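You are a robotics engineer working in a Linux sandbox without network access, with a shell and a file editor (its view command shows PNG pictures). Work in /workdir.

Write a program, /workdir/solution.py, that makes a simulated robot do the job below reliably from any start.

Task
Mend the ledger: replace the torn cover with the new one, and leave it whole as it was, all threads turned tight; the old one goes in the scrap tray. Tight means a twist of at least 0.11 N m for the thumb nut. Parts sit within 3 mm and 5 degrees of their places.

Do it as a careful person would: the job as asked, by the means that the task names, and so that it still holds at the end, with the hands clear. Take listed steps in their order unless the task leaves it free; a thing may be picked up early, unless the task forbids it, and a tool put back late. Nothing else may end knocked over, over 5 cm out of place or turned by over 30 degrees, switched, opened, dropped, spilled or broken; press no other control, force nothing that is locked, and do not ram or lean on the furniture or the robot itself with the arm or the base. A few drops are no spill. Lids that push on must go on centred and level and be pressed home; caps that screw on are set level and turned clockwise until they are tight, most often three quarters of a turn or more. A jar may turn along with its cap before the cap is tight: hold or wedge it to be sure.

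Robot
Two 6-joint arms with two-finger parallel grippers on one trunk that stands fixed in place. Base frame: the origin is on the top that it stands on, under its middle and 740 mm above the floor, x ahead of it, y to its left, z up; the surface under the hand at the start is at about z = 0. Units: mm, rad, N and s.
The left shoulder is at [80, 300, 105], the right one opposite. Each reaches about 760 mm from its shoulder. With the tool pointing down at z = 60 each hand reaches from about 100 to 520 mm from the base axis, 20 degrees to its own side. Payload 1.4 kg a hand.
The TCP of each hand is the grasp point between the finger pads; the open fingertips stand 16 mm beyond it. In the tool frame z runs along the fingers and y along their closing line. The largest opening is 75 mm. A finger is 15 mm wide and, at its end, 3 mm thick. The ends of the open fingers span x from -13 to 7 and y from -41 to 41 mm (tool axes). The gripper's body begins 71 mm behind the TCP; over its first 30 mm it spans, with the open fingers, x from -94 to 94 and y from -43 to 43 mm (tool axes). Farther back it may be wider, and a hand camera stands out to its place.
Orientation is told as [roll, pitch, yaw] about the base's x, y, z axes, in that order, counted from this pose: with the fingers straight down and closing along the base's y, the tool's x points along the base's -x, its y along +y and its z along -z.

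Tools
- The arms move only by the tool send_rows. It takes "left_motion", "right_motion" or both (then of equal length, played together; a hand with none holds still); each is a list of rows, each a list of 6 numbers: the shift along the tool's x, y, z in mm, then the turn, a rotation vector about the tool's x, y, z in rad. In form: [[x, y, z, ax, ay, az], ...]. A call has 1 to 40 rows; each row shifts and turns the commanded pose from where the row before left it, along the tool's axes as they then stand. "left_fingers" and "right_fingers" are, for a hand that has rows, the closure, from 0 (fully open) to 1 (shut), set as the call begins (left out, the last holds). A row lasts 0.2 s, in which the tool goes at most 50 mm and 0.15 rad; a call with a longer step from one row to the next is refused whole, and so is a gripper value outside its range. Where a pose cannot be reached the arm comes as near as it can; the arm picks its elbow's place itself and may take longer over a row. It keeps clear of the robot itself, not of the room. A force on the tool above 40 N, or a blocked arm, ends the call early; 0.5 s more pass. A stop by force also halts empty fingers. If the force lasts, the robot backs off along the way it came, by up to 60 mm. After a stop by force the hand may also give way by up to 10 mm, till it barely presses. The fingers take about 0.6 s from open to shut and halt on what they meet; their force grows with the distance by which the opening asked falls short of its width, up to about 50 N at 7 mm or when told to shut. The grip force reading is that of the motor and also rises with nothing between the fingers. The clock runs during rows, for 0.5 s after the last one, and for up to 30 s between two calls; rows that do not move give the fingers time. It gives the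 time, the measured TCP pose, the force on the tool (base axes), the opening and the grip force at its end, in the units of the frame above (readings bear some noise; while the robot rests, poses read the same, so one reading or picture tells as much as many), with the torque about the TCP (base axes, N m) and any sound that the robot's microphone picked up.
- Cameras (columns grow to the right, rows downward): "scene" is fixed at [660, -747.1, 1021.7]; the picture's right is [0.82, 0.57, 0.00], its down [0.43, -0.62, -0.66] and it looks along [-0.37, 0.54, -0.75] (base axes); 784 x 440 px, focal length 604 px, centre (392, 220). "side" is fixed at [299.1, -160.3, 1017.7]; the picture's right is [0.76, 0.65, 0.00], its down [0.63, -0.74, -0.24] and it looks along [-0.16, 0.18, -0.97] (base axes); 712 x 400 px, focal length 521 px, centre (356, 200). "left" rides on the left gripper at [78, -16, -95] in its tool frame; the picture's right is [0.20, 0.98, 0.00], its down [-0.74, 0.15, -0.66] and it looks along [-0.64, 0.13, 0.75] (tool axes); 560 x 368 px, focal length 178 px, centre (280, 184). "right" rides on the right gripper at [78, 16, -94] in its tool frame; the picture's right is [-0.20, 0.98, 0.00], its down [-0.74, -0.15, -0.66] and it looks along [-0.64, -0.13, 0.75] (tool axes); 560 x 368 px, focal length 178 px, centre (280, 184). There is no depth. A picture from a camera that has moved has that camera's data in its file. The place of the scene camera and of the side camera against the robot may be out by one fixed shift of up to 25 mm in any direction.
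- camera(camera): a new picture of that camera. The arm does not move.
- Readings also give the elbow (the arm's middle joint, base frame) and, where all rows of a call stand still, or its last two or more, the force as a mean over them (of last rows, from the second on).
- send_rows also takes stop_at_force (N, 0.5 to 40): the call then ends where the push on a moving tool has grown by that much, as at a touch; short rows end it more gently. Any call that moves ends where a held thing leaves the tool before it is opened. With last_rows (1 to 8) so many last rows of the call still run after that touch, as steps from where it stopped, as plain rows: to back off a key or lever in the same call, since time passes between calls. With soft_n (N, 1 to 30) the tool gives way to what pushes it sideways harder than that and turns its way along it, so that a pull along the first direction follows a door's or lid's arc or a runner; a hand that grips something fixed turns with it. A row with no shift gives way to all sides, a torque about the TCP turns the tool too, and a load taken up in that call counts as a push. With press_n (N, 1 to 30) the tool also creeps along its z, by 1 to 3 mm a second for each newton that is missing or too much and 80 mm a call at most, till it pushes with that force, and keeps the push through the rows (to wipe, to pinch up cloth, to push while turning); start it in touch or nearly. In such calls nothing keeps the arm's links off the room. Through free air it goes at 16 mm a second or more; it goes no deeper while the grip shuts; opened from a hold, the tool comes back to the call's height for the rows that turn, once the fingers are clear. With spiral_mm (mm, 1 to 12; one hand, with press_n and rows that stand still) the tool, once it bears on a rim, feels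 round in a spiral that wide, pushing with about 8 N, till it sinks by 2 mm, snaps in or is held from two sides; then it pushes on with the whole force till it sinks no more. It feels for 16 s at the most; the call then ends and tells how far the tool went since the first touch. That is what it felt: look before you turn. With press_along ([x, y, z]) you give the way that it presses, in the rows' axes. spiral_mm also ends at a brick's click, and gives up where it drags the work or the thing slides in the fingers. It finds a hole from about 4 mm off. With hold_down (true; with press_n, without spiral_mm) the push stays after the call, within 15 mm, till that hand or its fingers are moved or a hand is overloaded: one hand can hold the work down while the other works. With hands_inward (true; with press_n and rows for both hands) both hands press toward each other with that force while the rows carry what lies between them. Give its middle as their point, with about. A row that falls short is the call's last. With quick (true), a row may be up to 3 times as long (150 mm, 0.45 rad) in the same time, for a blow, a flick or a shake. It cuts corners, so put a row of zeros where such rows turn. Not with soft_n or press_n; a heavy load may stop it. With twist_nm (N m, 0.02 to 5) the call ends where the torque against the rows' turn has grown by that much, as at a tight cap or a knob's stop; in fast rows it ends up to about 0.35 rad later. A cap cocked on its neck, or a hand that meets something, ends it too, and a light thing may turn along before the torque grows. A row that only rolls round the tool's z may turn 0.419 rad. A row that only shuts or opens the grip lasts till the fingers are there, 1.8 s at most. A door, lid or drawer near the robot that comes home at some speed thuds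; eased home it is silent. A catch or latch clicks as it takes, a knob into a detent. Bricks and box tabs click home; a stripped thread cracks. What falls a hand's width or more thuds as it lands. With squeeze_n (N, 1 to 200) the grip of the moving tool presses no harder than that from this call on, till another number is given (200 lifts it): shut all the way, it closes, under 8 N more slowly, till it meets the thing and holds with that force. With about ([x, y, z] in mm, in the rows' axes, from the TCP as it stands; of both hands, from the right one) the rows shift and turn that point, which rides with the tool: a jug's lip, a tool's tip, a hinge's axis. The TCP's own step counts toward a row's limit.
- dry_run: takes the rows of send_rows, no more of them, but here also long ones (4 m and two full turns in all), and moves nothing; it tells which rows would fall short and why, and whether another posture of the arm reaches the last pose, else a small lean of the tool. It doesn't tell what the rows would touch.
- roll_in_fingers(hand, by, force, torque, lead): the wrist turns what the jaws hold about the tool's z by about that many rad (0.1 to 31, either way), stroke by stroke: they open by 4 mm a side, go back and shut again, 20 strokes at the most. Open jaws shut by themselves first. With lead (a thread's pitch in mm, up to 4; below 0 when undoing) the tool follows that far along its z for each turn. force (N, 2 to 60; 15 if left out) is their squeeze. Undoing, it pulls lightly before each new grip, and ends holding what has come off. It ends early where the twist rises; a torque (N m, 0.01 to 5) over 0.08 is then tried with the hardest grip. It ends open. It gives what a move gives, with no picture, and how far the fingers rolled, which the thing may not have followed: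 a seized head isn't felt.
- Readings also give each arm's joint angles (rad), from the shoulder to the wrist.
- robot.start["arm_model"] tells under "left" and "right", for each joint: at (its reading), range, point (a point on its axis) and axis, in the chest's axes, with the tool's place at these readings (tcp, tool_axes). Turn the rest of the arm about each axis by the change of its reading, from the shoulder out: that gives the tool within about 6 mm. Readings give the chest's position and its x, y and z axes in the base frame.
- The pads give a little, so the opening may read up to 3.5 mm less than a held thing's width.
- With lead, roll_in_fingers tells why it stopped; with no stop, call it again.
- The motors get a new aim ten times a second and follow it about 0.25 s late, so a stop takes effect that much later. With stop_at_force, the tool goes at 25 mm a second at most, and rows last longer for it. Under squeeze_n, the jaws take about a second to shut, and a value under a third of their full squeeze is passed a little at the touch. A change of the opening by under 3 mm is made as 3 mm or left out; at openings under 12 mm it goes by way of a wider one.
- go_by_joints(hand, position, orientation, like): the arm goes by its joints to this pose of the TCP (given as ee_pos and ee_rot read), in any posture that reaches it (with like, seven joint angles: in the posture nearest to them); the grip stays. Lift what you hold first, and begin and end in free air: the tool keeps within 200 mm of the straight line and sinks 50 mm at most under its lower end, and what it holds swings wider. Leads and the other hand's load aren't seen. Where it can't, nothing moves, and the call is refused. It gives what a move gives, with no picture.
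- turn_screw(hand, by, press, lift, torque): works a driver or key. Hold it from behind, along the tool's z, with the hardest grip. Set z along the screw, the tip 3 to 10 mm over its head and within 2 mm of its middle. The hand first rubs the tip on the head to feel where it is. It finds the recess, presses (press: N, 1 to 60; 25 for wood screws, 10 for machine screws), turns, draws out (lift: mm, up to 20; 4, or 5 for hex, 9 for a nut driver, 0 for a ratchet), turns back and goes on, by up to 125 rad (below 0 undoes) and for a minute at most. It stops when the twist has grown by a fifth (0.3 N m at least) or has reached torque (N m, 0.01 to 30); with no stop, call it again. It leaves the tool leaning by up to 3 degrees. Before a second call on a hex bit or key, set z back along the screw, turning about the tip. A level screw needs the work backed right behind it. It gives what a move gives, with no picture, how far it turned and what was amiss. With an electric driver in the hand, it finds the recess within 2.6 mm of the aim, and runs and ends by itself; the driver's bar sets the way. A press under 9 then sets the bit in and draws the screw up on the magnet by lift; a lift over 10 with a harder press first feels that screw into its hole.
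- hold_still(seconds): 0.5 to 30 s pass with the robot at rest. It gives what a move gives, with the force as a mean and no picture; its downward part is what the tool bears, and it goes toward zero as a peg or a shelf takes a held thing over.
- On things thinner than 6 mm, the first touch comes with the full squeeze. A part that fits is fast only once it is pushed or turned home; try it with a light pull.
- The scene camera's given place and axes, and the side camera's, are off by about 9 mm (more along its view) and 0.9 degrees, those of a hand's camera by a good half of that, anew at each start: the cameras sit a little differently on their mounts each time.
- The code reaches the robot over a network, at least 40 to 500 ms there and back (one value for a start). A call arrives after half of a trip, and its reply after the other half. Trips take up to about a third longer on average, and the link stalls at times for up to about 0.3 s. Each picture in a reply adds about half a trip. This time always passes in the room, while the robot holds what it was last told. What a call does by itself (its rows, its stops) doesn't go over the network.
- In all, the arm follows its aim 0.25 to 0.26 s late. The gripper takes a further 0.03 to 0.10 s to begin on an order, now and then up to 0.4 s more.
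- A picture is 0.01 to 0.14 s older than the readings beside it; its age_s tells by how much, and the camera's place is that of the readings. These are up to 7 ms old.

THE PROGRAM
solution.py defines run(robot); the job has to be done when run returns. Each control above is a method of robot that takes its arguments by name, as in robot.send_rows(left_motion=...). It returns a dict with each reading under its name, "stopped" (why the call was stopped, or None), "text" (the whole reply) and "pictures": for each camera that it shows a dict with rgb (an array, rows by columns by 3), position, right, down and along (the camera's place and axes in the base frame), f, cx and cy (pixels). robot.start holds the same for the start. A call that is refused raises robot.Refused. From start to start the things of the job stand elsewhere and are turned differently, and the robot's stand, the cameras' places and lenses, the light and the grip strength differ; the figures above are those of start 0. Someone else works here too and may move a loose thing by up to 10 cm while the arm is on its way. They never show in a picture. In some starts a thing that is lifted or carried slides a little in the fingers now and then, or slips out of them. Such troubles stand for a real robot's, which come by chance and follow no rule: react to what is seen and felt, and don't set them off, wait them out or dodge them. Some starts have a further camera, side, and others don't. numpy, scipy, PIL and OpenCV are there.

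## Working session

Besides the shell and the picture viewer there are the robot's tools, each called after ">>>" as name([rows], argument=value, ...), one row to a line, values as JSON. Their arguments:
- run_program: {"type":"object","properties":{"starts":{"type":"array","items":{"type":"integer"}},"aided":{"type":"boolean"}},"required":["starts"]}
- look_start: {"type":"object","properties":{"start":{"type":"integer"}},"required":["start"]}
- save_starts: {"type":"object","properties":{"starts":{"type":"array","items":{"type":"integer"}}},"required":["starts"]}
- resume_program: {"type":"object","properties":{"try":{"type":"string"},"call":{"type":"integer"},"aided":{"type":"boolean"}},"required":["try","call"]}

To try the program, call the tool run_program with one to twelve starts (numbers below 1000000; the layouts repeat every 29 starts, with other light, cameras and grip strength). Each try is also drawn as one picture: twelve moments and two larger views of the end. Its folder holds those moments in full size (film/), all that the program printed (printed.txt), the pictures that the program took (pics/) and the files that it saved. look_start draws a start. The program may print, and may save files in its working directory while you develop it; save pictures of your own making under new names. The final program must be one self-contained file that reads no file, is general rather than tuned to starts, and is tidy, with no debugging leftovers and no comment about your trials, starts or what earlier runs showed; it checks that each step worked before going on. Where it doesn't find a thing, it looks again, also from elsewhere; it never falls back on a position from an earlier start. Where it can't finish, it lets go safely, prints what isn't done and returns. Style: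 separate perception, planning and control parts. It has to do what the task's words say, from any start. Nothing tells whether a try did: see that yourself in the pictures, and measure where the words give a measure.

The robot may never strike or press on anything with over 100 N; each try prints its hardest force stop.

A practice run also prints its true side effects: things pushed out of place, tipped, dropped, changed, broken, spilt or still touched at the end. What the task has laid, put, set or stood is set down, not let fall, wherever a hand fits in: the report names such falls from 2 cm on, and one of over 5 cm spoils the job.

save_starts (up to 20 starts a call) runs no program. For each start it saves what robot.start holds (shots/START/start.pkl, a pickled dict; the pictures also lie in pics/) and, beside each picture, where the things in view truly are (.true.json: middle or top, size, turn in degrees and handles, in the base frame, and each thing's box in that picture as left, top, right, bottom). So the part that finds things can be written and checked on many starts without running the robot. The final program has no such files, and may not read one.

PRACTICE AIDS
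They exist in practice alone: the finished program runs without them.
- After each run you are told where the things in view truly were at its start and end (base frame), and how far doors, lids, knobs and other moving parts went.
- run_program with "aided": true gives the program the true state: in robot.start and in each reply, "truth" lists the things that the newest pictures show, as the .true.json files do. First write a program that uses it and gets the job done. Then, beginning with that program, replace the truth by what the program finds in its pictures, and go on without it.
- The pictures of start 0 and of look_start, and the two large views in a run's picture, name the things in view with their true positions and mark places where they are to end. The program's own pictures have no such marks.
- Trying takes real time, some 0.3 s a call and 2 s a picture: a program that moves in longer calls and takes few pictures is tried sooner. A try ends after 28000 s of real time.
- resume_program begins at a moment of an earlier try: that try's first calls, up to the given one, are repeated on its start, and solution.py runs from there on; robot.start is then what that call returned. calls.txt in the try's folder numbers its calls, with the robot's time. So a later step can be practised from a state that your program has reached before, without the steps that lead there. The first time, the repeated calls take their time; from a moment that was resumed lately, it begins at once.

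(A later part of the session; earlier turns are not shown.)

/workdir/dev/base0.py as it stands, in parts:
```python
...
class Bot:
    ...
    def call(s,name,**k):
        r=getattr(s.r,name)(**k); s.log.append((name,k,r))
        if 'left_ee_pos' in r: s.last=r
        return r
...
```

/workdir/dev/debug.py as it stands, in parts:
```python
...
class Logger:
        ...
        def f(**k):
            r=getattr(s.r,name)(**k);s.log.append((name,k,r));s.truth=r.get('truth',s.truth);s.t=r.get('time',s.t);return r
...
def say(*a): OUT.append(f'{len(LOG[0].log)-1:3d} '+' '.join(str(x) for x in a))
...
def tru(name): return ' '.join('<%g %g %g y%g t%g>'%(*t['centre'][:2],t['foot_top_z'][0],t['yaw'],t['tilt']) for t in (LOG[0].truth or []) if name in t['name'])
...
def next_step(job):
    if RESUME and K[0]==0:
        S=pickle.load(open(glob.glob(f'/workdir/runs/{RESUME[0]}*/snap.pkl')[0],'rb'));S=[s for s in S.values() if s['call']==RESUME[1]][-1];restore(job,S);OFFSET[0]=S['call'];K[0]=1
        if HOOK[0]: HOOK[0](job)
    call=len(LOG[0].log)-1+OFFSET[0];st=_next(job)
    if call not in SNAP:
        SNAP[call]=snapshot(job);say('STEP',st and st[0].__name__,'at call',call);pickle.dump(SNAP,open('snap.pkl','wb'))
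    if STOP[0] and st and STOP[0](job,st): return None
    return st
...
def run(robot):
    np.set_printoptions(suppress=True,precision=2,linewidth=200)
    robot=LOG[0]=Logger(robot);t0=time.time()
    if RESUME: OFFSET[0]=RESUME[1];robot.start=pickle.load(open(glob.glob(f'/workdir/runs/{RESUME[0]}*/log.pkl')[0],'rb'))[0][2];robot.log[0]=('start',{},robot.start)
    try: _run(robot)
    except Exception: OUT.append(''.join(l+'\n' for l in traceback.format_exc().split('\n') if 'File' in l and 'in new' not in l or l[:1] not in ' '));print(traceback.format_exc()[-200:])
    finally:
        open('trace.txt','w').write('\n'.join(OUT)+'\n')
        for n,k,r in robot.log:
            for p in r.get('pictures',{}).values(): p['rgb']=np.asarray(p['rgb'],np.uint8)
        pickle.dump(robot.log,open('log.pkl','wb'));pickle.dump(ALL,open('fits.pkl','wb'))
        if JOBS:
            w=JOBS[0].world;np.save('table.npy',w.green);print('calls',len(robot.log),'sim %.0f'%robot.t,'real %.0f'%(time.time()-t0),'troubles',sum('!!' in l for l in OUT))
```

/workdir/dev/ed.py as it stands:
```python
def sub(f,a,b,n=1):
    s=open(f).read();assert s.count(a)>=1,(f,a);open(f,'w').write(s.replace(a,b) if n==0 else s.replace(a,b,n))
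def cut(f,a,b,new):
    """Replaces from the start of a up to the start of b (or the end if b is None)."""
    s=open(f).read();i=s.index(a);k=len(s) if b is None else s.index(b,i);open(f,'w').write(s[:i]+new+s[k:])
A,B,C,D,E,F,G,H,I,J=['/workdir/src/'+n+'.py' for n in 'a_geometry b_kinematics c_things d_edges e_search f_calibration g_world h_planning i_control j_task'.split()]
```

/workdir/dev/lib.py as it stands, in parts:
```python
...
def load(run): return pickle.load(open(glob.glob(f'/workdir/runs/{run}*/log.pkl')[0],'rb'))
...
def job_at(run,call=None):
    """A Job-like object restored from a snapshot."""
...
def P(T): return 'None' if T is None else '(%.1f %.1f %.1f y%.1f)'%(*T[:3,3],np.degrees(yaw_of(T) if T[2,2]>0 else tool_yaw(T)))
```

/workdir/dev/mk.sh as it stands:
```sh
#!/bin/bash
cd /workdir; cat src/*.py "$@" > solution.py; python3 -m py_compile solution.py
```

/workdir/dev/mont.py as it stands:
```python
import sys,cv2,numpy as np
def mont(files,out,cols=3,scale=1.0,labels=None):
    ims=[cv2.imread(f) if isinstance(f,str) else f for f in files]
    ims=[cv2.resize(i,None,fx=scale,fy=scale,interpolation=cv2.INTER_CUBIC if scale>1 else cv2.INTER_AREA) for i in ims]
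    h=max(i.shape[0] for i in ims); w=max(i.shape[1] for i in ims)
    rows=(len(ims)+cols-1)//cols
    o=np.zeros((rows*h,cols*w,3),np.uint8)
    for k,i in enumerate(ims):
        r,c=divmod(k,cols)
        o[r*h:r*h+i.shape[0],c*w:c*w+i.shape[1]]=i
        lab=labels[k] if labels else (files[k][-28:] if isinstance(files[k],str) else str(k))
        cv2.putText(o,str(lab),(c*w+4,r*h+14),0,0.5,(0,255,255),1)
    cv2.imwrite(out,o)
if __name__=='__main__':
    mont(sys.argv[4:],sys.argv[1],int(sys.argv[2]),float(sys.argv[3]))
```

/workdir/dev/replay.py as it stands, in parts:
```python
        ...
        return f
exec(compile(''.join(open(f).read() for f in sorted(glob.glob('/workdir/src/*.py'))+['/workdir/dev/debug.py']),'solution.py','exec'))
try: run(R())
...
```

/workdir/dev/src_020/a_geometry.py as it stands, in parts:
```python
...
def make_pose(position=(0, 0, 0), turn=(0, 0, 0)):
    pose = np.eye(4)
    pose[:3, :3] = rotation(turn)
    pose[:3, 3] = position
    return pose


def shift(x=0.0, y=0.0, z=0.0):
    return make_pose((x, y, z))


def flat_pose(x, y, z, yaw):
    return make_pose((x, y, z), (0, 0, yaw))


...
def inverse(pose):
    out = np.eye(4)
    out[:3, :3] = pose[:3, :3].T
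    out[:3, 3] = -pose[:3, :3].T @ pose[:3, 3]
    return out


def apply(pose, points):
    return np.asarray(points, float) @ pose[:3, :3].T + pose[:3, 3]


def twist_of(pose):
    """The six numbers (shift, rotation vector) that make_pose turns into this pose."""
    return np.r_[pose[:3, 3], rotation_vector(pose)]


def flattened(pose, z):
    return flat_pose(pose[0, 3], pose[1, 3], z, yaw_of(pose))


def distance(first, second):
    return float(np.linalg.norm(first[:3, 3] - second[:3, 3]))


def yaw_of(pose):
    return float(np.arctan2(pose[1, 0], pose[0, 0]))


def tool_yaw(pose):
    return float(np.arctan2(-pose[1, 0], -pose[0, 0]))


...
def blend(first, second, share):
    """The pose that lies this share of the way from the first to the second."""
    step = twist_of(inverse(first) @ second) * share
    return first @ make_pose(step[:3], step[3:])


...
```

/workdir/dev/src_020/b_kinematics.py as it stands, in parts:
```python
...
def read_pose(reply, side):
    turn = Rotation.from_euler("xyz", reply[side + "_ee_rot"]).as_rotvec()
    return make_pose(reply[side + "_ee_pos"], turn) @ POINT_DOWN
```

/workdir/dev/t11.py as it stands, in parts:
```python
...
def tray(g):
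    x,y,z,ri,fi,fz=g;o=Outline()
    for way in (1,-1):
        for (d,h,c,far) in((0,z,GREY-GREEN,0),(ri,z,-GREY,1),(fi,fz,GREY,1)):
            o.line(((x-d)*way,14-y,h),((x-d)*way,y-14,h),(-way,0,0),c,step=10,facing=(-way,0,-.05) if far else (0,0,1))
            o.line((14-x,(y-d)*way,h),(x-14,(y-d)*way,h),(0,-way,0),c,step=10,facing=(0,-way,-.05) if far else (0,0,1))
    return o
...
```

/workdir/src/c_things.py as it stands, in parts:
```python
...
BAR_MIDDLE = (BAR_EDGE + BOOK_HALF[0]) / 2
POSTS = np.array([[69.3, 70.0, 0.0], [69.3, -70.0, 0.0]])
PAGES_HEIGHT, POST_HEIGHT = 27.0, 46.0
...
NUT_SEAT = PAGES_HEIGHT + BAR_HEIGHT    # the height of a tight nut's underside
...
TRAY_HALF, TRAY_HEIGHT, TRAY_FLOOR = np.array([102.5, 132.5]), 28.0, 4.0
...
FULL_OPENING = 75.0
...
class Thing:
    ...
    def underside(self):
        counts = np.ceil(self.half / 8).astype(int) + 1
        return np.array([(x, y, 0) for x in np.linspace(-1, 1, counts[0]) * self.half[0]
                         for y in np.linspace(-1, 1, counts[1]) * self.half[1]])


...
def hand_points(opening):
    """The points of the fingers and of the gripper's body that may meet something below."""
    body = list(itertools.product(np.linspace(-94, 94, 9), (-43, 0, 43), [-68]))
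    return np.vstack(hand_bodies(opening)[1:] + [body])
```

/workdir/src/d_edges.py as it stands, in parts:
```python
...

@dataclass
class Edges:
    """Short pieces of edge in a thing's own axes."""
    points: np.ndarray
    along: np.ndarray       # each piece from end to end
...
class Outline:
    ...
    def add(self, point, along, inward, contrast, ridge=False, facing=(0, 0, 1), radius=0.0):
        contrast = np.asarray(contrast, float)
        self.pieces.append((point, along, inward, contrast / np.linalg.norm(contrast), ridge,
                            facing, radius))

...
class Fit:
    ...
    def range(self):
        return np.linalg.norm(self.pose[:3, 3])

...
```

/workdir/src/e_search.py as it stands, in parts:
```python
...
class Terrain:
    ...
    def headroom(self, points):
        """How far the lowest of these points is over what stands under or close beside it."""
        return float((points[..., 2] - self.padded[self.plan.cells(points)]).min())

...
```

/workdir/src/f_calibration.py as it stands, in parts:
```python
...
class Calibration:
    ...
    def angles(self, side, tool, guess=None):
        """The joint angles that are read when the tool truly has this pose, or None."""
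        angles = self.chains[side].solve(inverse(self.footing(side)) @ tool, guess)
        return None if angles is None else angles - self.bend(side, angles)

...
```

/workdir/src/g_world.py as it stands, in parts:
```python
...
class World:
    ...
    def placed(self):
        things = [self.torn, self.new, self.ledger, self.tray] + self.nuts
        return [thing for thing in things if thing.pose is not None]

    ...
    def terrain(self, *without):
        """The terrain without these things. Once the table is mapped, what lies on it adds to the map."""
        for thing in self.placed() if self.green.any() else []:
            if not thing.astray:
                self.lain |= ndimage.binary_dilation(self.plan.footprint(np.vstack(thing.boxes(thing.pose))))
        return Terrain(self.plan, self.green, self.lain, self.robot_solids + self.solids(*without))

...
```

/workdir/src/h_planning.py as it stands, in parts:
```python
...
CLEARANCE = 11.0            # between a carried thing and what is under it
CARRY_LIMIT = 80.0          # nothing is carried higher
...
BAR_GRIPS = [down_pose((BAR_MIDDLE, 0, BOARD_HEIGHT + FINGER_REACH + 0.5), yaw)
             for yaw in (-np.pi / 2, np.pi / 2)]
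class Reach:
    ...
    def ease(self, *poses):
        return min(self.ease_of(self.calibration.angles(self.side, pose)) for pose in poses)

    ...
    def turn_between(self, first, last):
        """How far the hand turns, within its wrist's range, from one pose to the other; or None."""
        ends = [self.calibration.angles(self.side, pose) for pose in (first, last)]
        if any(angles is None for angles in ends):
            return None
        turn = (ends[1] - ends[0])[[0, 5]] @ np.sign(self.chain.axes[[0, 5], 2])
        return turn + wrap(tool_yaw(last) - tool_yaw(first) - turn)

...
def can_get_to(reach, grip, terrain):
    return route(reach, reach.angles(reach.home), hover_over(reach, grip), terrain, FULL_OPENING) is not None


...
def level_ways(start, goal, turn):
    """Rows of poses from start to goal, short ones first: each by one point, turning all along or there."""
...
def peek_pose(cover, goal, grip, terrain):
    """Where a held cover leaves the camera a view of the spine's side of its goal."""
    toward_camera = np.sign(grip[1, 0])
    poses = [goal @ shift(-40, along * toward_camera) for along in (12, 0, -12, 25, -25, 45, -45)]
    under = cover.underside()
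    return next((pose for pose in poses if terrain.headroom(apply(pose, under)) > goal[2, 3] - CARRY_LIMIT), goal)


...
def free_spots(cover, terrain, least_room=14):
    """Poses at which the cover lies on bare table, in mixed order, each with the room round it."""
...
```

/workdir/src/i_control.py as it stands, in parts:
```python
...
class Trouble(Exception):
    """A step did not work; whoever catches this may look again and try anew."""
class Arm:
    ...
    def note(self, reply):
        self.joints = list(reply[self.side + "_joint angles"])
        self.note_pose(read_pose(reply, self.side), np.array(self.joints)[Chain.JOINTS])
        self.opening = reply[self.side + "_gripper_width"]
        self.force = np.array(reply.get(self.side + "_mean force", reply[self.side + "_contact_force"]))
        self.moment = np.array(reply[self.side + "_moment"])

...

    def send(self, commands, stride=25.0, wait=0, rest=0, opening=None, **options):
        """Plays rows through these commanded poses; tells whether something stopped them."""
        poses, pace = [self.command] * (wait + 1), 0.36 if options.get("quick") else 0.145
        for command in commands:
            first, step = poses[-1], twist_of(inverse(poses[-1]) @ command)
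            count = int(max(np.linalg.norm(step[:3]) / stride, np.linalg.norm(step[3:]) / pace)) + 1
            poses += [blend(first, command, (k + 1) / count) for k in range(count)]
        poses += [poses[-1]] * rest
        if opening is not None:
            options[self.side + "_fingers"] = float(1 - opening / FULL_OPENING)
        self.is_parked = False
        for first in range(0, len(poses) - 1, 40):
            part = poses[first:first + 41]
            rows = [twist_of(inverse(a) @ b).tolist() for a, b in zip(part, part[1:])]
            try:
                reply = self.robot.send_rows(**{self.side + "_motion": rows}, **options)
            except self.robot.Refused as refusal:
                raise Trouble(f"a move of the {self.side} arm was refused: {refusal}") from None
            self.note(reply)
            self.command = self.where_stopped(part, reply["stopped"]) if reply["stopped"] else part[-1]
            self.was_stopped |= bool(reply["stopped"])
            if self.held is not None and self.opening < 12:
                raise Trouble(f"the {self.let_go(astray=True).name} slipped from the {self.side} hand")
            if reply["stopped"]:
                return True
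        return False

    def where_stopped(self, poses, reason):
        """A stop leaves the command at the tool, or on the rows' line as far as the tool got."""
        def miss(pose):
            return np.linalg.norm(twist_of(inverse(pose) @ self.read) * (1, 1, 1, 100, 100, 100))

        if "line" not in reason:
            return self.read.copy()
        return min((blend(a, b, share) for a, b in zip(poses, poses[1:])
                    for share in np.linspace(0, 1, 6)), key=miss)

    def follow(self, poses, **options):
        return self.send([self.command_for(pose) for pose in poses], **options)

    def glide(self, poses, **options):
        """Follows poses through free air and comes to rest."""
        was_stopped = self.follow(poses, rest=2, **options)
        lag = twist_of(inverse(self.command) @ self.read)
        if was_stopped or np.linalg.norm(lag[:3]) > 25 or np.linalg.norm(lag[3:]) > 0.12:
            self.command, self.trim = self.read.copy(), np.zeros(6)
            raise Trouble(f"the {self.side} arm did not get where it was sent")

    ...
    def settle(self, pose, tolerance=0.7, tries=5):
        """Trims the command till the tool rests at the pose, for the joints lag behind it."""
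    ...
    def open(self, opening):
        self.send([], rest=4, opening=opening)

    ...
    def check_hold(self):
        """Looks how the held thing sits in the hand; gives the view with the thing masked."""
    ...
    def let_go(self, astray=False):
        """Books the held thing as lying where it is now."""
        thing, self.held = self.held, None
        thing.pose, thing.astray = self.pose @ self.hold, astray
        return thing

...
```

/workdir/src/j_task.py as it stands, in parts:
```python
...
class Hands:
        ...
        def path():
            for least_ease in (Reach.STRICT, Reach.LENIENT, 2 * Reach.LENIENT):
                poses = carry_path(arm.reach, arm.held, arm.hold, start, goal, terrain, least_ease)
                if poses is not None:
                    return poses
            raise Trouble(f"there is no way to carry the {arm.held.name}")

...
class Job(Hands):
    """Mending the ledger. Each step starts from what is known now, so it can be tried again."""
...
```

```bash
cd /workdir && python3 - <<'E'
import sys;sys.path.insert(0,'dev')
from ed import *
cut(I,"    def send(self, commands","    def where_stopped",'''    def send(self, commands, stride=25.0, wait=0, rest=0, opening=None, **options):
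        """Plays rows through these commanded poses; tells whether something stopped them."""
        poses, pace = [self.command] * (wait + 1), 0.36 if options.get("quick") else 0.145
        for command in commands:
            first, step = poses[-1], twist_of(inverse(poses[-1]) @ command)
            count = int(max(np.linalg.norm(step[:3]) / stride, np.linalg.norm(step[3:]) / pace)) + 1
            poses += [blend(first, command, (k + 1) / count) for k in range(count)]
        poses += [poses[-1]] * rest
        if opening is not None:
            options[self.side + "_fingers"] = float(1 - opening / FULL_OPENING)
        self.is_parked = False
        return any(self.play(poses[first:first + 40], options) for first in range(1, len(poses), 40))

    def play(self, poses, options):
        """One call. The robot rounds each row, so the next one makes up for that."""
        rows, commands = [], [self.command]
        for pose in poses:
            step = twist_of(inverse(commands[-1]) @ pose)
            rows.append(step[:3].round(1).tolist() + step[3:].round(3).tolist())
            commands.append(commands[-1] @ make_pose(rows[-1][:3], rows[-1][3:]))
        try:
            reply = self.robot.send_rows(**{self.side + "_motion": rows}, **options)
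        except self.robot.Refused as refusal:
            raise Trouble(f"a move of the {self.side} arm was refused: {refusal}") from None
        self.note(reply)
        self.command = self.where_stopped(commands, reply["stopped"]) if reply["stopped"] else commands[-1]
        self.was_stopped |= bool(reply["stopped"])
        if self.held is not None and self.opening < 12:
            raise Trouble(f"the {self.let_go(astray=True).name} slipped from the {self.side} hand")
        return bool(reply["stopped"])

''')
E
cd dev; cat > q5.py <<'E'
from lib import *
j=job_at('023_start9',139);w=j.world
print([ (t.name,P(t.pose)) for t in w.placed()])
cover=w.torn;terrain=w.terrain(cover)
goals=[w.tray.pose @ flat_pose(0, 0, TRAY_FLOOR, turn) @ shift(x=-4) for turn in (0, np.pi)]
for r in j.reaches:
  for g in BAR_GRIPS:
    print(r.side,round(np.degrees(tool_yaw(g))),'first %.3f'%r.ease(cover.pose@g,shift(z=30)@cover.pose@g),can_get_to(r,cover.pose@g,terrain))
    for goal in goals:
        lifted=flattened(goal,POST_HEIGHT+CLEARANCE+3)
        print('    goal',P(goal@g),['%.3f'%r.ease(p@g) for p in(goal,lifted,peek_pose(cover,lifted,g,terrain))],r.calibration.angles(r.side,goal@g))
print(len(free_spots(cover,terrain)))
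E
python3 q5.py; cat terr.py; K=3 python3 terr.py 023_start9
```

```text
[('torn cover', '(280.3 -2.5 27.0 y75.7)'), ('new cover', '(263.0 -304.0 0.0 y45.4)'), ('ledger', '(280.3 -2.5 0.0 y75.7)'), ('scrap tray', '(236.9 250.1 0.0 y90.9)'), ('thumb nut', '(119.3 82.0 0.0 y-75.0)'), ('thumb nut', '(397.5 110.7 0.0 y-29.3)')]
left -90 first 0.416 True
    goal (235.9 315.3 23.5 y0.9) ['0.514', '0.463', '0.425'] [-0.06 -0.12  2.34  0.83  1.56 -0.05]
    goal (237.9 184.8 23.5 y-179.1) ['-0.332', '-0.335', '-0.568'] [ 0.74 -0.3   2.47  0.87  1.55 -2.39]
left 90 first -0.462 False
    goal (235.9 315.3 23.5 y-179.1) ['-1.000', '-1.001', '-0.877'] [-0.09 -0.52  2.6   0.98  1.56  3.06]
    goal (237.9 184.8 23.5 y0.9) ['0.577', '0.481', '0.465'] [ 0.5  -0.    2.23  0.82  1.55  0.51]
right -90 first 0.088 True
    goal (235.9 315.3 23.5 y0.9) ['-1.000', '-1.000', '-1.000'] None
    goal (237.9 184.8 23.5 y-179.1) ['0.009', '-1.000', '-1.000'] [ 1.26  1.12  0.48  1.53  1.56 -1.95]
right 90 first 0.165 True
    goal (235.9 315.3 23.5 y-179.1) ['-1.000', '-1.000', '-1.000'] None
    goal (237.9 184.8 23.5 y0.9) ['-1.000', '-1.000', '-1.000'] None
0
from lib import *
ims=[];lab=[]
for run in sys.argv[1:]:
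    d=glob.glob(f'/workdir/runs/{run}*')[0];S=pickle.load(open(d+'/snap.pkl','rb'));k=sorted(S)[int(__import__('os').environ.get('K',1))];s=S[k]
    w=job_at(d.split('/')[-1],k).world
    for t,v in zip([w.torn,w.new,w.ledger,w.tray]+w.nuts,s['things']): vars(t).update(v)
    T=w.terrain();im=np.zeros((*T.heights.shape,3),np.uint8);im[w.green]=(60,120,60);im[T.heights>0]=(200,200,200);im[T.heights>70]=(200,60,60);im[T.heights>100]=(60,60,220);im[T.room>28]=(60,180,60)
    im=cv2.resize(im,None,fx=2,fy=2,interpolation=0)
    L=load(run);seen={}
    for n,_,r in L:
        for t in r.get('truth') or []:
            if t['name'] in('pocket volume','sorting stand','teak book case'): seen[(t['name'],round(t['centre'][1]/20))]=t
    for t in seen.values():
        c=apply(true_pose(t),box_corners((-t['size'][0]/2,-t['size'][1]/2,0),(t['size'][0]/2,t['size'][1]/2,0)));cv2.polylines(im,[cv2.convexHull(((c[:,:2]-Plan.LOW)/2.5)[:,::-1].astype(np.int32))],True,(0,255,255))
    ims.append(im[::-1,::-1].copy());lab.append(run)
mont(ims,'/workdir/view/m.png',3,1,lab)
```

View /workdir/view/m.png

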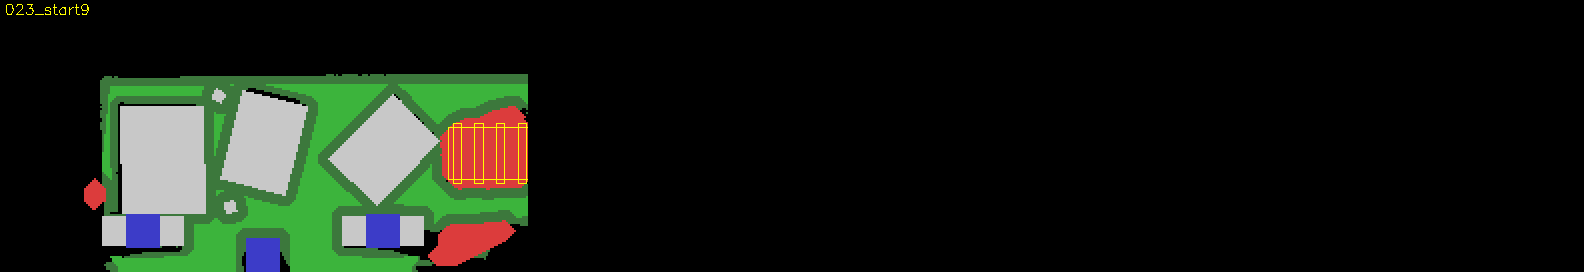

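```bash
cd /workdir/dev; cat >> q5.py <<'E'
r=j.reaches[0];g=BAR_GRIPS[0];goal=peek_pose(cover,goals[0],g,terrain);print(P(goal),P(cover.pose))
turn=r.turn_between(cover.pose@g,goal@g);print(np.degrees(turn))
under=cover.underside();hand=hand_points(30)
for flats in level_ways(cover.pose,goal,turn):
    h=np.array([CLEARANCE - terrain.headroom(apply(f, under)) for f in flats])
    poses=[shift(z=z)@f@g for z,f in zip(h,flats)]
    print(h.max(),min(r.ease(p) for p in poses).__round__(3),len(flats))
E
python3 q5.py | tail -40
```

```text
    goal (237.9 184.8 23.5 y0.9) ['-1.000', '-1.000', '-1.000'] None
0
(225.6 205.9 4.0 y90.9) (280.3 -2.5 27.0 y75.7)
15.140919938667738
86.0 0.346 21
86.0 0.346 24
86.0 0.346 21
86.0 0.346 24
86.0 0.346 21
86.0 0.346 24
86.0 0.346 21
86.0 0.346 24
86.0 0.346 21
86.0 0.346 24
86.0 0.346 21
86.0 0.346 24
86.0 0.346 21
86.0 0.346 24
86.0 0.346 22
86.0 0.346 25
86.0 0.346 22
86.0 0.346 25
86.0 0.346 24
86.0 0.346 27
86.0 0.346 24
86.0 0.346 27
86.0 0.346 26
86.0 0.346 29
86.0 0.211 26
86.0 0.191 29
86.0 0.346 26
86.0 0.346 29
86.0 0.346 28
86.0 0.346 31
86.0 0.346 31
86.0 0.346 34
86.0 0.346 31
86.0 0.345 34
86.0 0.274 31
86.0 0.256 34
```

```bash
cd /workdir/dev; cat > q6.py <<'E'
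from lib import *
for d in sorted(glob.glob('/workdir/runs/023_*')):
    run=d.split('/')[-1];S=pickle.load(open(d+'/snap.pkl','rb'));k=sorted(S)[3];j=job_at(run,k);w=j.world
    L=pickle.load(open(d+'/log.pkl','rb'));tr={}
    for n,_,r in L[:k]:
        for t in r.get('truth') or []: tr[t['name']]=t
    o={n:(t.pose[:2,3]-next(v for kk,v in tr.items() if n in kk)['centre'][:2]).round(0) for n,t in(('new cover',w.new),('torn cover',w.torn),('tray',w.tray))}
    print(run,o,[j.calibration.values[h][18:21].round(0) for h in('left','right')],L[0][2]['chest position'])
E
python3 q6.py
```

```text
023_start0 {'new cover': array([11.,  4.]), 'torn cover': array([9., 2.]), 'tray': array([7., 3.])} [array([-4., -1.,  2.]), array([5., 1., 0.])] [-0.1, -0.0, 105.1]
023_start1 {'new cover': array([-13.,   3.]), 'torn cover': array([-16.,  -0.]), 'tray': array([-18.,   1.])} [array([ 8.,  0., -0.]), array([-8., -0.,  0.])] [-0.0, -0.0, 104.8]
023_start11 {'new cover': array([ 6., -2.]), 'torn cover': array([ 9., -2.]), 'tray': array([ 9., -3.])} [array([ 2., -3.,  0.]), array([-1.,  3., -0.])] [-0.0, -0.0, 105.0]
023_start12 {'new cover': array([2., 2.]), 'torn cover': array([-3.,  2.]), 'tray': array([-6.,  2.])} [array([11., -1., -1.]), array([-12.,   1.,  -1.])] [0.1, -0.2, 105.1]
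023_start18 {'new cover': array([-1.,  6.]), 'torn cover': array([-6.,  7.]), 'tray': array([-6.,  7.])} [array([ 3., -2., -0.]), array([-3.,  2.,  0.])] [0.0, 0.1, 104.9]
023_start2 {'new cover': array([-14.,  -4.]), 'torn cover': array([-13.,  -3.]), 'tray': array([-9., -3.])} [array([ 1.,  2., -2.]), array([-3., -2.,  1.])] [0.1, 0.1, 105.0]
023_start26 {'new cover': array([-4.,  3.]), 'torn cover': array([-7.,  5.]), 'tray': array([-10.,   4.])} [array([ 5., -0., -1.]), array([-7.,  1.,  0.])] [-0.0, -0.1, 105.1]
023_start27 {'new cover': array([-24.,  -2.]), 'torn cover': array([-10.,  -4.]), 'tray': array([-17.,   8.])} [array([-7.,  0.,  3.]), array([11., -0.,  0.])] [-0.1, 0.1, 105.0]
023_start6 {'new cover': array([-15.,   1.]), 'torn cover': array([-15.,   1.]), 'tray': array([-15.,   1.])} [array([ 1., -1.,  0.]), array([-1.,  1.,  1.])] [0.0, -0.0, 105.0]
023_start7 {'new cover': array([-4., -8.]), 'torn cover': array([-3., -2.]), 'tray': array([18.,  6.])} [array([0., 1., 3.]), array([ 5., -1.,  1.])] [-0.1, -0.2, 105.0]
023_start8 {'new cover': array([-12.,   0.]), 'torn cover': array([-8.,  0.]), 'tray': array([-7.,  0.])} [array([-4., -0.,  4.]), array([8., 0., 1.])] [0.1, -0.1, 105.0]
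023_start9 {'new cover': array([-10.,   5.]), 'torn cover': array([-17.,   4.]), 'tray': array([-18.,   5.])} [array([ 6.,  2., -1.]), array([-7., -2.,  0.])] [0.0, 0.1, 105.0]
```

```bash
cd /workdir && python3 - <<'E'
import sys;sys.path.insert(0,'dev')
from ed import *
cut(H,"    under = cover.underside()\n    return next(","\n\n@dataclass\nclass Move",'''    under, least_headroom = cover.underside(), goal[2, 3] + CLEARANCE - CARRY_LIMIT
    return next((pose for pose in poses if terrain.headroom(apply(pose, under)) > least_headroom), goal)
''')
E
for s in 2 1; do grep -n -B7 -A3 '!!' runs/023_start$s/trace.txt | cut -c1-240; echo; done
```

```text
74- 80   settled [0.8 -0.0 -0.1 | 0.1 0.4 -0.1]
75- 82 held thumb nut [-0.8 0.0 -1.2 | 0.0 -0.0 0.0] <349 209 39 y95 t0> <211 248 12 y130 t1>
76- 82 == set_down t=259 left 42
77- 85   settled [-1.1 -5.1 -5.1 | 0.4 -0.1 -3.3]
78- 86   send l {'stop_at_force': 4} (200.1 244.5 30.2 y-16.4 t0.4) lag [-8.9 -8.4 -27.0 | 1.1 -0.8 -6.5] F [-0.1  1.1 -0.7] M [0.02 0.   0.05] w 22.7 
79- 87   send l {'stop_at_force': 4} (200.1 244.5 30.2 y-16.4 t0.4) lag [-8.9 -8.4 -27.0 | 1.1 -0.8 -6.5] F [ 0.29  0.43 -0.41] M [0.05 0.03 0.04] w 22.7 
80- 88   send l {'opening': 42} (200.1 244.5 30.2 y-16.4 t0.4) lag [-8.9 -8.6 -27.0 | 1.0 -0.8 -6.5] F [ 0.85 -0.03  0.19] M [0.02 0.   0.01] w 41.6 
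81: 89 !! trouble the left arm did not get where it was sent
82- 89 == clear_hands t=270
83- 90   send l {'opening': 42} (201.4 240.5 95.1 y-13.7 t0.6) lag [-0.1 -0.1 0.0 | 0.0 0.0 0.0] F [ 0.05  0.21 -0.55] M [ 0.   -0.02 -0.02] w 41.6 
84- 90 STEP take_nut_off at call 90

232-302 STEP put_nut_on at call 302
233-302 == put_nut_on t=849 1
234-302 == pick_nut t=849 thumb nut
235-302 == close_in t=849 left thumb nut
236-302   reset [-0.3 2.0 2.5 | -0.1 -0.1 -0.6]
237-304   send l {'opening': 40.0} (355.0 83.0 81.9 y-36.0 t0.4) lag [0.9 -0.5 -0.3 | -0.1 -0.4 -0.1] F [-0.77  0.11 -0.25] M [0.04 0.   0.03] w 39.6 
238-306 sight l thumb nut False  2/0.11 
239:306 !! trouble the thumb nut is not where it was
240-306 == clear_hands t=859
241-307   send l {'opening': 42} (357.6 81.8 46.0 y-36.0 t0.2) lag [0.2 -0.2 -2.6 | 0.0 -0.1 -0.1] F [ 0.19 -0.71  0.58] M [ 0.02  0.02 -0.01] w 42.6 
242-308 STEP put_nut_on at call 308
```

```bash
cd /workdir && awk '/== seat_cover/{p=1} /STEP put_nut/{p=0} p' runs/023_start12/trace.txt | cut -c1-200 | grep -v -E "== |reset" | head -70
```

```text
189 held new cover [0.1 0.1 0.1 | -0.0 -0.0 0.0] <254 15 58 y57 t1>
197   settled [0.3 -0.7 0.2 | 0.0 0.0 -0.1]
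200 held new cover [-0.0 0.0 0.0 | 0.1 0.0 0.0] <256 14 37 y56 t1>
202 held new cover [-0.1 -0.0 -0.0 | 0.0 -0.0 0.0] <256 15 36 y56 t1>
204 held new cover [0.0 -0.0 0.0 | 0.0 0.0 -0.0] <256 14 37 y56 t1>
206 held new cover [-0.0 0.1 0.0 | -0.1 -0.0 0.1] <256 15 36 y56 t1>
208 held new cover [0.0 -0.1 -0.0 | 0.1 0.0 -0.1] <256 14 36 y56 t1>
210 held new cover [-0.0 0.0 0.0 | -0.1 -0.0 0.1] <256 15 36 y56 t1>
212 held new cover [-0.0 -0.0 -0.0 | 0.0 0.0 -0.0] <256 15 36 y56 t1>
214 held new cover [0.0 0.0 0.0 | -0.0 -0.0 0.0] <256 15 36 y56 t1>
216 held new cover [0.0 -0.0 0.0 | 0.0 -0.0 -0.0] <256 15 37 y56 t1>
218 held new cover [0.0 -0.1 0.0 | 0.1 0.0 -0.1] <257 16 57 y56 t0>
218   settled [-0.3 1.5 -0.0 | -0.1 0.4 0.1]
220 held new cover [0.1 0.0 0.0 | -0.0 0.0 -0.0] <226 -12 52 y56 t0>
220 sight r ledger True (254.5 15.6 0.0 y56.9 t0.0) 42/0.98 <257 14 0 y56 t0>
222 held new cover [-0.0 0.0 -0.0 | -0.0 -0.0 0.0] <254 16 50 y56 t0>
229   settled [-0.3 -0.1 -0.2 | 0.1 -0.0 0.0]
232 held new cover [0.0 0.0 0.0 | 0.1 -0.0 0.1] <256 14 39 y56 t1>
234 held new cover [0.0 0.0 -0.0 | 0.1 -0.0 0.0] <256 14 36 y56 t1>
236 held new cover [0.0 -0.0 -0.0 | 0.0 0.0 -0.0] <256 14 35 y56 t1>
238 held new cover [0.0 0.0 0.0 | 0.0 -0.0 0.0] <256 14 36 y56 t1>
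240 held new cover [-0.0 0.0 -0.0 | -0.0 -0.0 0.0] <256 15 36 y56 t1>
242 held new cover [0.0 -0.0 0.0 | 0.1 -0.0 -0.0] <256 14 36 y56 t1>
244 held new cover [-0.0 0.0 -0.0 | 0.0 0.0 0.0] <256 14 35 y56 t1>
246 held new cover [-0.0 0.0 -0.0 | -0.0 -0.0 0.0] <256 15 35 y56 t1>
248 held new cover [0.0 0.0 0.0 | 0.0 -0.0 -0.0] <256 14 35 y56 t1>
250 held new cover [0.0 -0.0 0.0 | 0.1 -0.0 -0.0] <257 14 54 y56 t0>
251   settled [-1.0 1.3 0.9 | -0.1 0.1 0.1]
253 held new cover [-0.1 -0.1 -0.1 | 0.1 0.0 -0.1] <226 -11 56 y57 t0>
253 sight r ledger True (254.4 15.7 0.0 y56.9 t0.0) 43/1.00 <257 14 0 y56 t0>
255 held new cover [0.0 0.1 0.0 | -0.1 -0.0 0.1] <254 17 54 y57 t0>
263   settled [0.8 -0.2 -0.2 | -0.1 0.1 -0.0]
266 held new cover [-0.0 -0.0 -0.0 | 0.0 0.0 0.0] <255 14 43 y56 t1>
268 held new cover [0.0 0.0 0.0 | 0.0 -0.0 0.0] <256 14 37 y56 t1>
270 held new cover [-0.0 0.0 -0.0 | -0.0 -0.0 0.0] <256 15 35 y56 t1>
272 held new cover [0.0 0.0 0.0 | -0.0 0.0 0.0] <256 14 37 y56 t1>
274 held new cover [0.1 0.1 0.1 | -0.2 -0.0 0.2] <256 15 36 y56 t1>
276 held new cover [-0.0 -0.1 -0.0 | 0.0 0.0 -0.1] <256 15 36 y56 t1>
278 held new cover [-0.0 -0.0 -0.0 | -0.0 0.0 0.0] <256 15 36 y56 t1>
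280 held new cover [0.0 -0.0 -0.0 | 0.0 0.0 -0.1] <256 15 36 y56 t1>
282 held new cover [0.0 -0.0 0.0 | 0.0 0.0 -0.0] <256 14 36 y56 t1>
282 !! trouble the new cover does not go onto the posts
284 held new cover [-0.0 -0.0 -0.0 | 0.0 -0.0 -0.1] <256 14 55 y56 t0>
285   settled [-1.0 1.2 -0.4 | 0.0 0.1 0.2]
287 held new cover [0.0 0.1 0.1 | -0.2 -0.1 0.2] <286 -264 11 y75 t0>
288   settled [1.1 0.1 0.3 | 0.1 -0.0 -0.3]
289   send r {'stop_at_force': 4} (303.1 -194.9 19.1 y-15.1 t0.8) lag [-0.2 1.5 -0.1 | 0.1 0.1 -0.2] F [ 1.3 -0.2 -0.4] M [ 0.07  0.   -0.02] w 25.5 STOP row 6 (right hand): the force on the tool chan
290   send r {'opening': 42} (302.7 -195.0 18.7 y-15.1 t0.8) lag [0.1 1.1 0.2 | 0.2 0.2 -0.2] F [ 0.22  0.15 -0.13] M [-0.01  0.01  0.01] w 42.3 
292 sight r new cover True (284.4 -261.5 0.0 y75.2 t0.0) 169/0.98 <282 -265 0 y74 t0>
293   send r {'opening': 42.3} (301.6 -195.4 82.7 y-15.1 t0.8) lag [-0.4 1.0 3.0 | 0.5 0.7 -0.1] F [-0.17 -0.37 -0.63] M [ 0.01 -0.01 -0.02] w 42.3 
293 STEP fit_new_cover at call 293
296 sight r new cover True (284.1 -262.1 0.0 y74.9 t0.0) 190/0.98 <282 -265 0 y74 t0>
299 sight l ledger True (255.9 17.2 0.0 y56.8 t0.0) 75/0.93 <257 14 0 y56 t0>
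299 plan ('right', '-90', '(255.9 17.2 27.0 y56.8 t0.0)', True) 0.1s
301   send r {'opening': 46} (302.7 -197.1 82.1 y-15.0 t0.3) lag [0.2 -1.6 0.3 | 0.1 -0.1 -0.2] F [-1.12 -0.47  0.09] M [-0.04  0.01  0.01] w 46.5 
303 sight r new cover True (284.7 -261.7 0.0 y75.0 t0.0) 152/0.97 <282 -265 0 y74 t0>
305 sight r new cover True (284.7 -261.7 0.0 y75.1 t0.0) 137/0.98 <282 -265 0 y74 t0>
309   settled [0.0 1.4 0.5 | -0.1 0.1 -0.1]
311   send r {'stop_at_force': 4} (304.9 -193.6 19.3 y-14.9 t0.4) lag [0.3 1.7 -1.6 | -0.1 -0.2 -0.2] F [0.4 0.3 0.9] M [0.05 0.03 0.  ] w 46.5 
312   send r {'opening': 0} (304.1 -195.1 18.1 y-15.1 t0.3) lag [0.5 0.1 -0.5 | 0.1 -0.1 -0.0] F [0.71 0.57 0.96] M [-0.1   0.    0.05] w 25.5 
314 held new cover [0.3 0.2 -0.4 | 0.2 -0.3 -0.1] <282 -264 9 y74 t0>
314   settled [0.1 -0.1 1.2 | -0.1 0.4 0.1]
316 held new cover [-0.1 -0.1 -0.1 | 0.1 0.1 -0.1] <226 -14 35 y56 t0>
316 sight r ledger True (255.1 16.3 0.0 y57.0 t0.0) 39/0.95 <257 14 0 y56 t0>
318 held new cover [0.0 -0.0 -0.0 | 0.1 -0.0 -0.0] <255 14 50 y57 t1>
326   settled [0.5 -0.8 -1.8 | -0.2 -0.0 0.0]
329 held new cover [0.0 0.1 0.0 | -0.0 -0.0 0.1] <256 14 40 y56 t1>
331 held new cover [0.0 -0.0 -0.0 | -0.0 -0.0 -0.0] <257 14 36 y56 t1>
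333 held new cover [0.2 0.1 0.2 | 0.0 -0.1 -0.1] <256 14 31 y56 t1>
335 held new cover [0.3 0.3 0.6 | 0.1 -0.2 0.0] <256 15 30 y56 t0>
```

```bash
cd /workdir/dev && cat tr.py; python3 - <<'E'
from lib import *
L=load('023_start12')
for i in list(range(196,217))+list(range(326,345)):
    n,k,r=L[i]
    if n=='camera':
        t=[t for t in r['truth'] if t['name']=='new cover' or 'ledger' in t['name']]
        print('      ',[(x['name'],x['centre'],x['foot_top_z'],x['yaw'],x['tilt']) for x in t]);continue
    print(i,len(k['right_motion']),r['right_ee_pos'],r['right_ee_rot'],r.get('right_mean force',r['right_contact_force']),r['right_moment'])
print(json.dumps(L[200][2]['truth'])[:1500])
E
```

```text
import pickle,sys
L=pickle.load(open(f'/workdir/runs/{sys.argv[1]}/log.pkl','rb'))
a,b=int(sys.argv[2]),int(sys.argv[3]);name=sys.argv[4]
last=None
for i,(n,k,r) in enumerate(L):
    if a<=i<=b:
        t=[x for x in r.get('truth',[]) if name in x['name']]
        s=str([{k:v for k,v in x.items() if k not in('box','size','name')} for x in t[:int(sys.argv[5]) if len(sys.argv)>5 else 9]])
        if s!=last: print(i,n,s[:400])
        last=s
196 3 [300.1, 58.9, 72.2] [-0.073, 0.021, -0.628] [0.5, -1.1, -2.0] [0.07, -0.06, 0.03]
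197 3 [298.9, 58.8, 68.9] [-0.08, 0.021, -0.628] [-1.9, -2.8, -2.6] [0.07, -0.03, 0.0]
198 9 [300.4, 59.9, 59.4] [-0.077, 0.021, -0.63] [0.8, 0.3, -1.1] [0.01, -0.01, -0.02]
199 23 [300.4, 60.0, 57.6] [-0.065, 0.025, -0.634] [-1.8, -1.4, 1.1] [0.09, 0.03, 0.02]
       [('post-bound ledger', [257.0, 14.0, 23.0], [0.0, 46.0], 56.0, 0), ('new cover', [256.0, 14.0, 44.0], [37.0, 51.0], 56.0, 1)]
201 21 [300.0, 60.6, 57.7] [-0.061, 0.024, -0.637] [-0.8, -2.5, -0.1] [0.05, -0.05, -0.07]
       [('post-bound ledger', [257.0, 14.0, 23.0], [0.0, 46.0], 56.0, 0), ('new cover', [256.0, 15.0, 44.0], [36.0, 51.0], 56.0, 1)]
203 21 [300.4, 60.3, 57.8] [-0.065, 0.024, -0.635] [-0.6, -0.9, 2.0] [0.01, -0.07, -0.02]
       [('post-bound ledger', [257.0, 14.0, 23.0], [0.0, 46.0], 56.0, 0), ('new cover', [256.0, 14.0, 44.0], [37.0, 51.0], 56.0, 1)]
205 21 [300.1, 60.8, 57.7] [-0.059, 0.024, -0.639] [0.3, -0.9, 1.4] [0.08, -0.03, -0.03]
       [('post-bound ledger', [257.0, 14.0, 23.0], [0.0, 46.0], 56.0, 0), ('new cover', [256.0, 15.0, 44.0], [36.0, 51.0], 56.0, 1)]
207 21 [299.9, 60.7, 57.7] [-0.059, 0.024, -0.635] [-0.4, -1.1, 1.1] [0.09, -0.02, 0.02]
       [('post-bound ledger', [257.0, 14.0, 23.0], [0.0, 46.0], 56.0, 0), ('new cover', [256.0, 14.0, 44.0], [36.0, 51.0], 56.0, 1)]
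209 21 [300.7, 60.9, 57.6] [-0.063, 0.024, -0.637] [0.2, -1.0, 1.5] [0.05, -0.03, -0.05]
       [('post-bound ledger', [257.0, 14.0, 23.0], [0.0, 46.0], 56.0, 0), ('new cover', [256.0, 15.0, 44.0], [36.0, 51.0], 56.0, 1)]
211 21 [300.6, 60.9, 57.4] [-0.058, 0.024, -0.635] [-1.3, -2.1, 1.3] [0.01, -0.14, 0.0]
       [('post-bound ledger', [257.0, 14.0, 23.0], [0.0, 46.0], 56.0, 0), ('new cover', [256.0, 15.0, 43.0], [36.0, 51.0], 56.0, 1)]
213 21 [300.7, 61.1, 57.5] [-0.058, 0.024, -0.635] [0.5, -0.2, 2.1] [0.06, -0.02, -0.05]
       [('post-bound ledger', [257.0, 14.0, 23.0], [0.0, 46.0], 56.0, 0), ('new cover', [256.0, 15.0, 44.0], [36.0, 51.0], 56.0, 1)]
215 21 [300.5, 60.7, 57.8] [-0.063, 0.024, -0.639] [2.6, 3.8, 3.4] [0.01, -0.06, -0.02]
       [('post-bound ledger', [257.0, 14.0, 23.0], [0.0, 46.0], 56.0, 0), ('new cover', [256.0, 15.0, 44.0], [37.0, 51.0], 56.0, 1)]
326 2 [299.8, 59.3, 71.2] [-0.066, 0.012, -0.627] [-1.4, -1.3, -2.0] [0.04, -0.03, -0.03]
327 9 [300.2, 59.8, 64.6] [-0.061, 0.012, -0.627] [1.1, 1.4, 1.2] [0.05, 0.04, 0.01]
328 21 [300.6, 59.4, 60.8] [-0.065, 0.012, -0.63] [-0.6, -2.0, -1.7] [0.06, -0.01, -0.02]
       [('post-bound ledger', [257.0, 14.0, 23.0], [0.0, 46.0], 56.0, 0), ('new cover', [256.0, 14.0, 47.0], [40.0, 55.0], 56.0, 1)]
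330 22 [301.5, 59.8, 56.5] [-0.063, 0.012, -0.637] [0.7, 1.0, -1.0] [0.05, -0.06, 0.0]
       [('post-bound ledger', [257.0, 14.0, 23.0], [0.0, 46.0], 56.0, 0), ('new cover', [257.0, 14.0, 43.0], [36.0, 51.0], 56.0, 1)]
332 22 [301.1, 59.4, 51.8] [-0.066, 0.012, -0.633] [-0.7, -0.3, -1.0] [0.06, -0.06, -0.01]
       [('post-bound ledger', [257.0, 14.0, 23.0], [0.0, 46.0], 56.0, 0), ('new cover', [256.0, 14.0, 38.0], [31.0, 46.0], 56.0, 1)]
334 22 [300.8, 60.5, 49.8] [-0.065, 0.012, -0.632] [-0.5, -0.3, -1.6] [0.04, -0.05, 0.01]
       [('post-bound ledger', [257.0, 14.0, 23.0], [0.0, 46.0], 56.0, 0), ('new cover', [256.0, 15.0, 37.0], [30.0, 44.0], 56.0, 0)]
336 21 [300.8, 59.8, 47.7] [-0.061, 0.014, -0.629] [-0.4, -0.9, -1.5] [0.07, -0.06, 0.0]
       [('post-bound ledger', [257.0, 14.0, 23.0], [0.0, 46.0], 56.0, 0), ('new cover', [256.0, 14.0, 34.0], [28.0, 41.0], 56.0, 0)]
338 4 [301.1, 60.3, 47.0] [-0.059, 0.014, -0.628] [0.5, 1.6, 1.2] [-0.22, 0.11, -0.01]
339 4 [300.6, 60.2, 46.5] [-0.061, 0.016, -0.628] [1.06, 0.79, 0.47] [0.0, 0.01, 0.0]
340 7 [299.5, 59.5, 85.5] [-0.064, 0.016, -0.628] [-0.46, -1.02, -0.98] [-0.04, -0.08, 0.0]
       [('post-bound ledger', [257.0, 14.0, 23.0], [0.0, 46.0], 56.0, 0), ('new cover', [256.0, 14.0, 33.0], [27.0, 39.0], 56.0, 0)]
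342 24 [286.5, -356.0, 161.1] [-0.003, -0.007, -0.255] [1.18, -0.24, 0.95] [0.0, -0.03, -0.05]Traceback (most recent call last):
  File "<stdin>", line 8, in <module>
KeyError: 'right_motion'
```

```bash
cd /workdir; for s in 0 1 2 6 7 8 11 12 18 26 27; do echo -n "$s: "; awk '/== seat_cover/{p=1;printf "| "} /STEP|== carry/{p=0} p&&/held new/{match($0,/<[^>]*>/);split(substr($0,RSTART+1,RLENGTH-2),a," ");printf "%s ",a[3]}' runs/023_start$s/trace.txt; echo; done
```

```text
0: | 45 32 27 
1: | 51 35 28 
2: | 53 34 30 
6: |           |    
7: | 46 34 27 
8: | 52 37 36 36 36 36 36 35 35 35 | 55 43 38 37 36 36 36 36 36 36 | 54 42 42 43 | 53 31 27 
11: | 57 39 33 27 
12: | 58 37 36 37 36 36 36 36 36 37 | 50 39 36 35 36 36 36 35 35 35 | 54 43 37 35 37 36 36 36 36 36 | 50 40 36 31 30 28 
18: | 54 32 27 
26: | 52 27 27 27 
27: | 51 36 31 27 
```

```bash
cd /workdir && cat dev/exp.py dev/res.py; grep -n "STEP" runs/023_start12/trace.txt runs/023_start8/trace.txt; cat > dev/exp.py <<'E'
def seat_cover(self, arm):
    def tool_at(z, x=0.0, y=0.0, turn=0.0):
        return (flattened(self.world.ledger.pose, z) @ flat_pose(BAR_MIDDLE + x, y, 0, turn) @ shift(-BAR_MIDDLE) @ inverse(hold))
    def holes(): return apply(arm.pose @ arm.hold, POSTS)[:, 2]
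    def place():
        p=inverse(self.world.ledger.pose)@arm.pose@hold;return np.r_[apply(p,(BAR_MIDDLE,0,0))[:2]-(BAR_MIDDLE,0),yaw_of(p)]
    hold = arm.hold
    arm.glide([tool_at(POST_HEIGHT + 10), tool_at(POST_HEIGHT + 6)], stride=8)
    arm.check_hold();hold = arm.hold
    arm.settle(tool_at(POST_HEIGHT + 3), 0.5, 8)
    arm.follow([tool_at(NUT_SEAT - 1)], stride=1.5, rest=1)
    rng=np.random.default_rng(1)
    def old(count,c): return [np.add(s,c) for s in self.WIGGLE]
    def rosette(amp,yaw):
        def f(count,c):
            out=[]
            for k in range(5):
                a=(count*5+k)*2.6;out.append(c+np.array([amp*np.cos(a),amp*np.sin(a),yaw*np.sin(1.7*(count*5+k))]))
            return out+[c]
        return f
    pats={'old':(old,7,0),'oldc':(old,7,1),'r5':(rosette(5,.02),7,1),'r8':(rosette(8,.02),7,1),'r8deep':(rosette(8,.02),12,1),'r5light':(rosette(5,.02),4,1),'r8y0':(rosette(8,0),7,1)}
    for rep in range(4):
      bias=np.r_[rng.normal(0,1,2),rng.normal(0,.005)]
      for name,(f,depth,centred) in pats.items():
        for _ in range(4):
            arm.follow([tool_at(holes().mean()+(43-holes().mean())*1.5,*bias)],stride=2,rest=1)
            if holes().min()>40: break
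        z0=holes()
        arm.follow([tool_at(NUT_SEAT-3,*bias)],stride=1.5,rest=1)
        zs=[holes().round(1)]
        for count in range(6):
            if holes().max()<36: break
            c=place() if centred else bias
            arm.follow([tool_at(holes().mean()-depth,*s) for s in f(count,c)],stride=2.5,rest=1)
            zs.append(holes().max().round(1))
        say('PAT',name,bias,'from',z0,'n',len(zs)-1,*zs,place(),arm.force,tru('ledger'))
      arm.check_hold()
    raise SystemError
Job.seat_cover=seat_cover
E
echo "RESUME=('023_start12', 169)" > dev/res.py
```

```text
def run(robot):
    import re
    j=Job(robot);a=j.arms['left'];a.open(46)
    for bearing in (0,-1.0,-1.4):
      for z in (17.5,40,60,82,105):
        line=f'z{z} b{bearing}: '
        for roll in np.arange(-2,2.01,.25):
            T=down_pose(a.chain.foot+70*heading(bearing)+(0,0,z),bearing+roll)
            mid=down_pose(a.chain.foot+250*heading(bearing)+(0,0,z),bearing+roll)
            rows=[twist_of(inverse(a.command)@mid).tolist(),twist_of(inverse(mid)@T).tolist()]
            t=robot.dry_run(left_motion=rows)['text'];m=re.search(r'row 2: [^;]*; short by ([\d.]+)',t)
            line+=' ok ' if 'every' in t else ' %3d%s'%(70+float(m.group(1)),'' if 'body' in t else '?') if m else ' ???'
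        print(line)
RESUME=('013_start4',143)
runs/023_start12/trace.txt:1:  0 STEP survey at call 0
runs/023_start12/trace.txt:28: 22 STEP take_nut_off at call 22
runs/023_start12/trace.txt:77: 83 STEP take_nut_off at call 83
runs/023_start12/trace.txt:123:137 STEP scrap_torn_cover at call 137
runs/023_start12/trace.txt:146:160 STEP fit_new_cover at call 160
runs/023_start12/trace.txt:229:293 STEP fit_new_cover at call 293
runs/023_start12/trace.txt:260:341 STEP put_nut_on at call 341
runs/023_start12/trace.txt:301:412 STEP put_nut_on at call 412
runs/023_start12/trace.txt:344:479 STEP check_work at call 479
runs/023_start12/trace.txt:353:486 STEP None at call 486
runs/023_start8/trace.txt:1:  0 STEP survey at call 0
runs/023_start8/trace.txt:28: 22 STEP take_nut_off at call 22
runs/023_start8/trace.txt:78: 83 STEP take_nut_off at call 83
runs/023_start8/trace.txt:124:138 STEP scrap_torn_cover at call 138
runs/023_start8/trace.txt:147:160 STEP fit_new_cover at call 160
runs/023_start8/trace.txt:224:285 STEP fit_new_cover at call 285
runs/023_start8/trace.txt:251:318 STEP put_nut_on at call 318
runs/023_start8/trace.txt:290:375 STEP tighten_nut at call 375
runs/023_start8/trace.txt:308:407 STEP put_nut_on at call 407
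runs/023_start8/trace.txt:346:461 STEP tighten_nut at call 461
runs/023_start8/trace.txt:365:491 STEP check_work at call 491
runs/023_start8/trace.txt:375:501 STEP None at call 501
```

```bash
cd /workdir && python3 - <<'E'
import sys;sys.path.insert(0,'dev')
from ed import *
sub('dev/debug.py',"    robot=LOG[0]=Logger(robot);t0=time.time()\n","""    robot=LOG[0]=Logger(robot);t0=time.time()
    global RESUME
    if isinstance(RESUME,list):
        def gap(c):
            S=pickle.load(open(f'/workdir/runs/{c[0]}/snap.pkl','rb'))[c[1]];return sum(distance(S['arms'][h]['read'],read_pose(robot.start,h)) for h in('left','right'))
        RESUME=min(RESUME,key=gap);print(RESUME)
""")
sub('dev/debug.py',"f'/workdir/runs/{RESUME[0]}*/snap.pkl'","f'/workdir/runs/{RESUME[0]}/snap.pkl'")
sub('dev/debug.py',"f'/workdir/runs/{RESUME[0]}*/log.pkl'","f'/workdir/runs/{RESUME[0]}/log.pkl'")
E
echo "RESUME=[('023_start12', 160),('023_start8',160)]" > dev/res.py; dev/mk.sh dev/debug.py dev/res.py dev/exp.py
```

```text
(no output)
```

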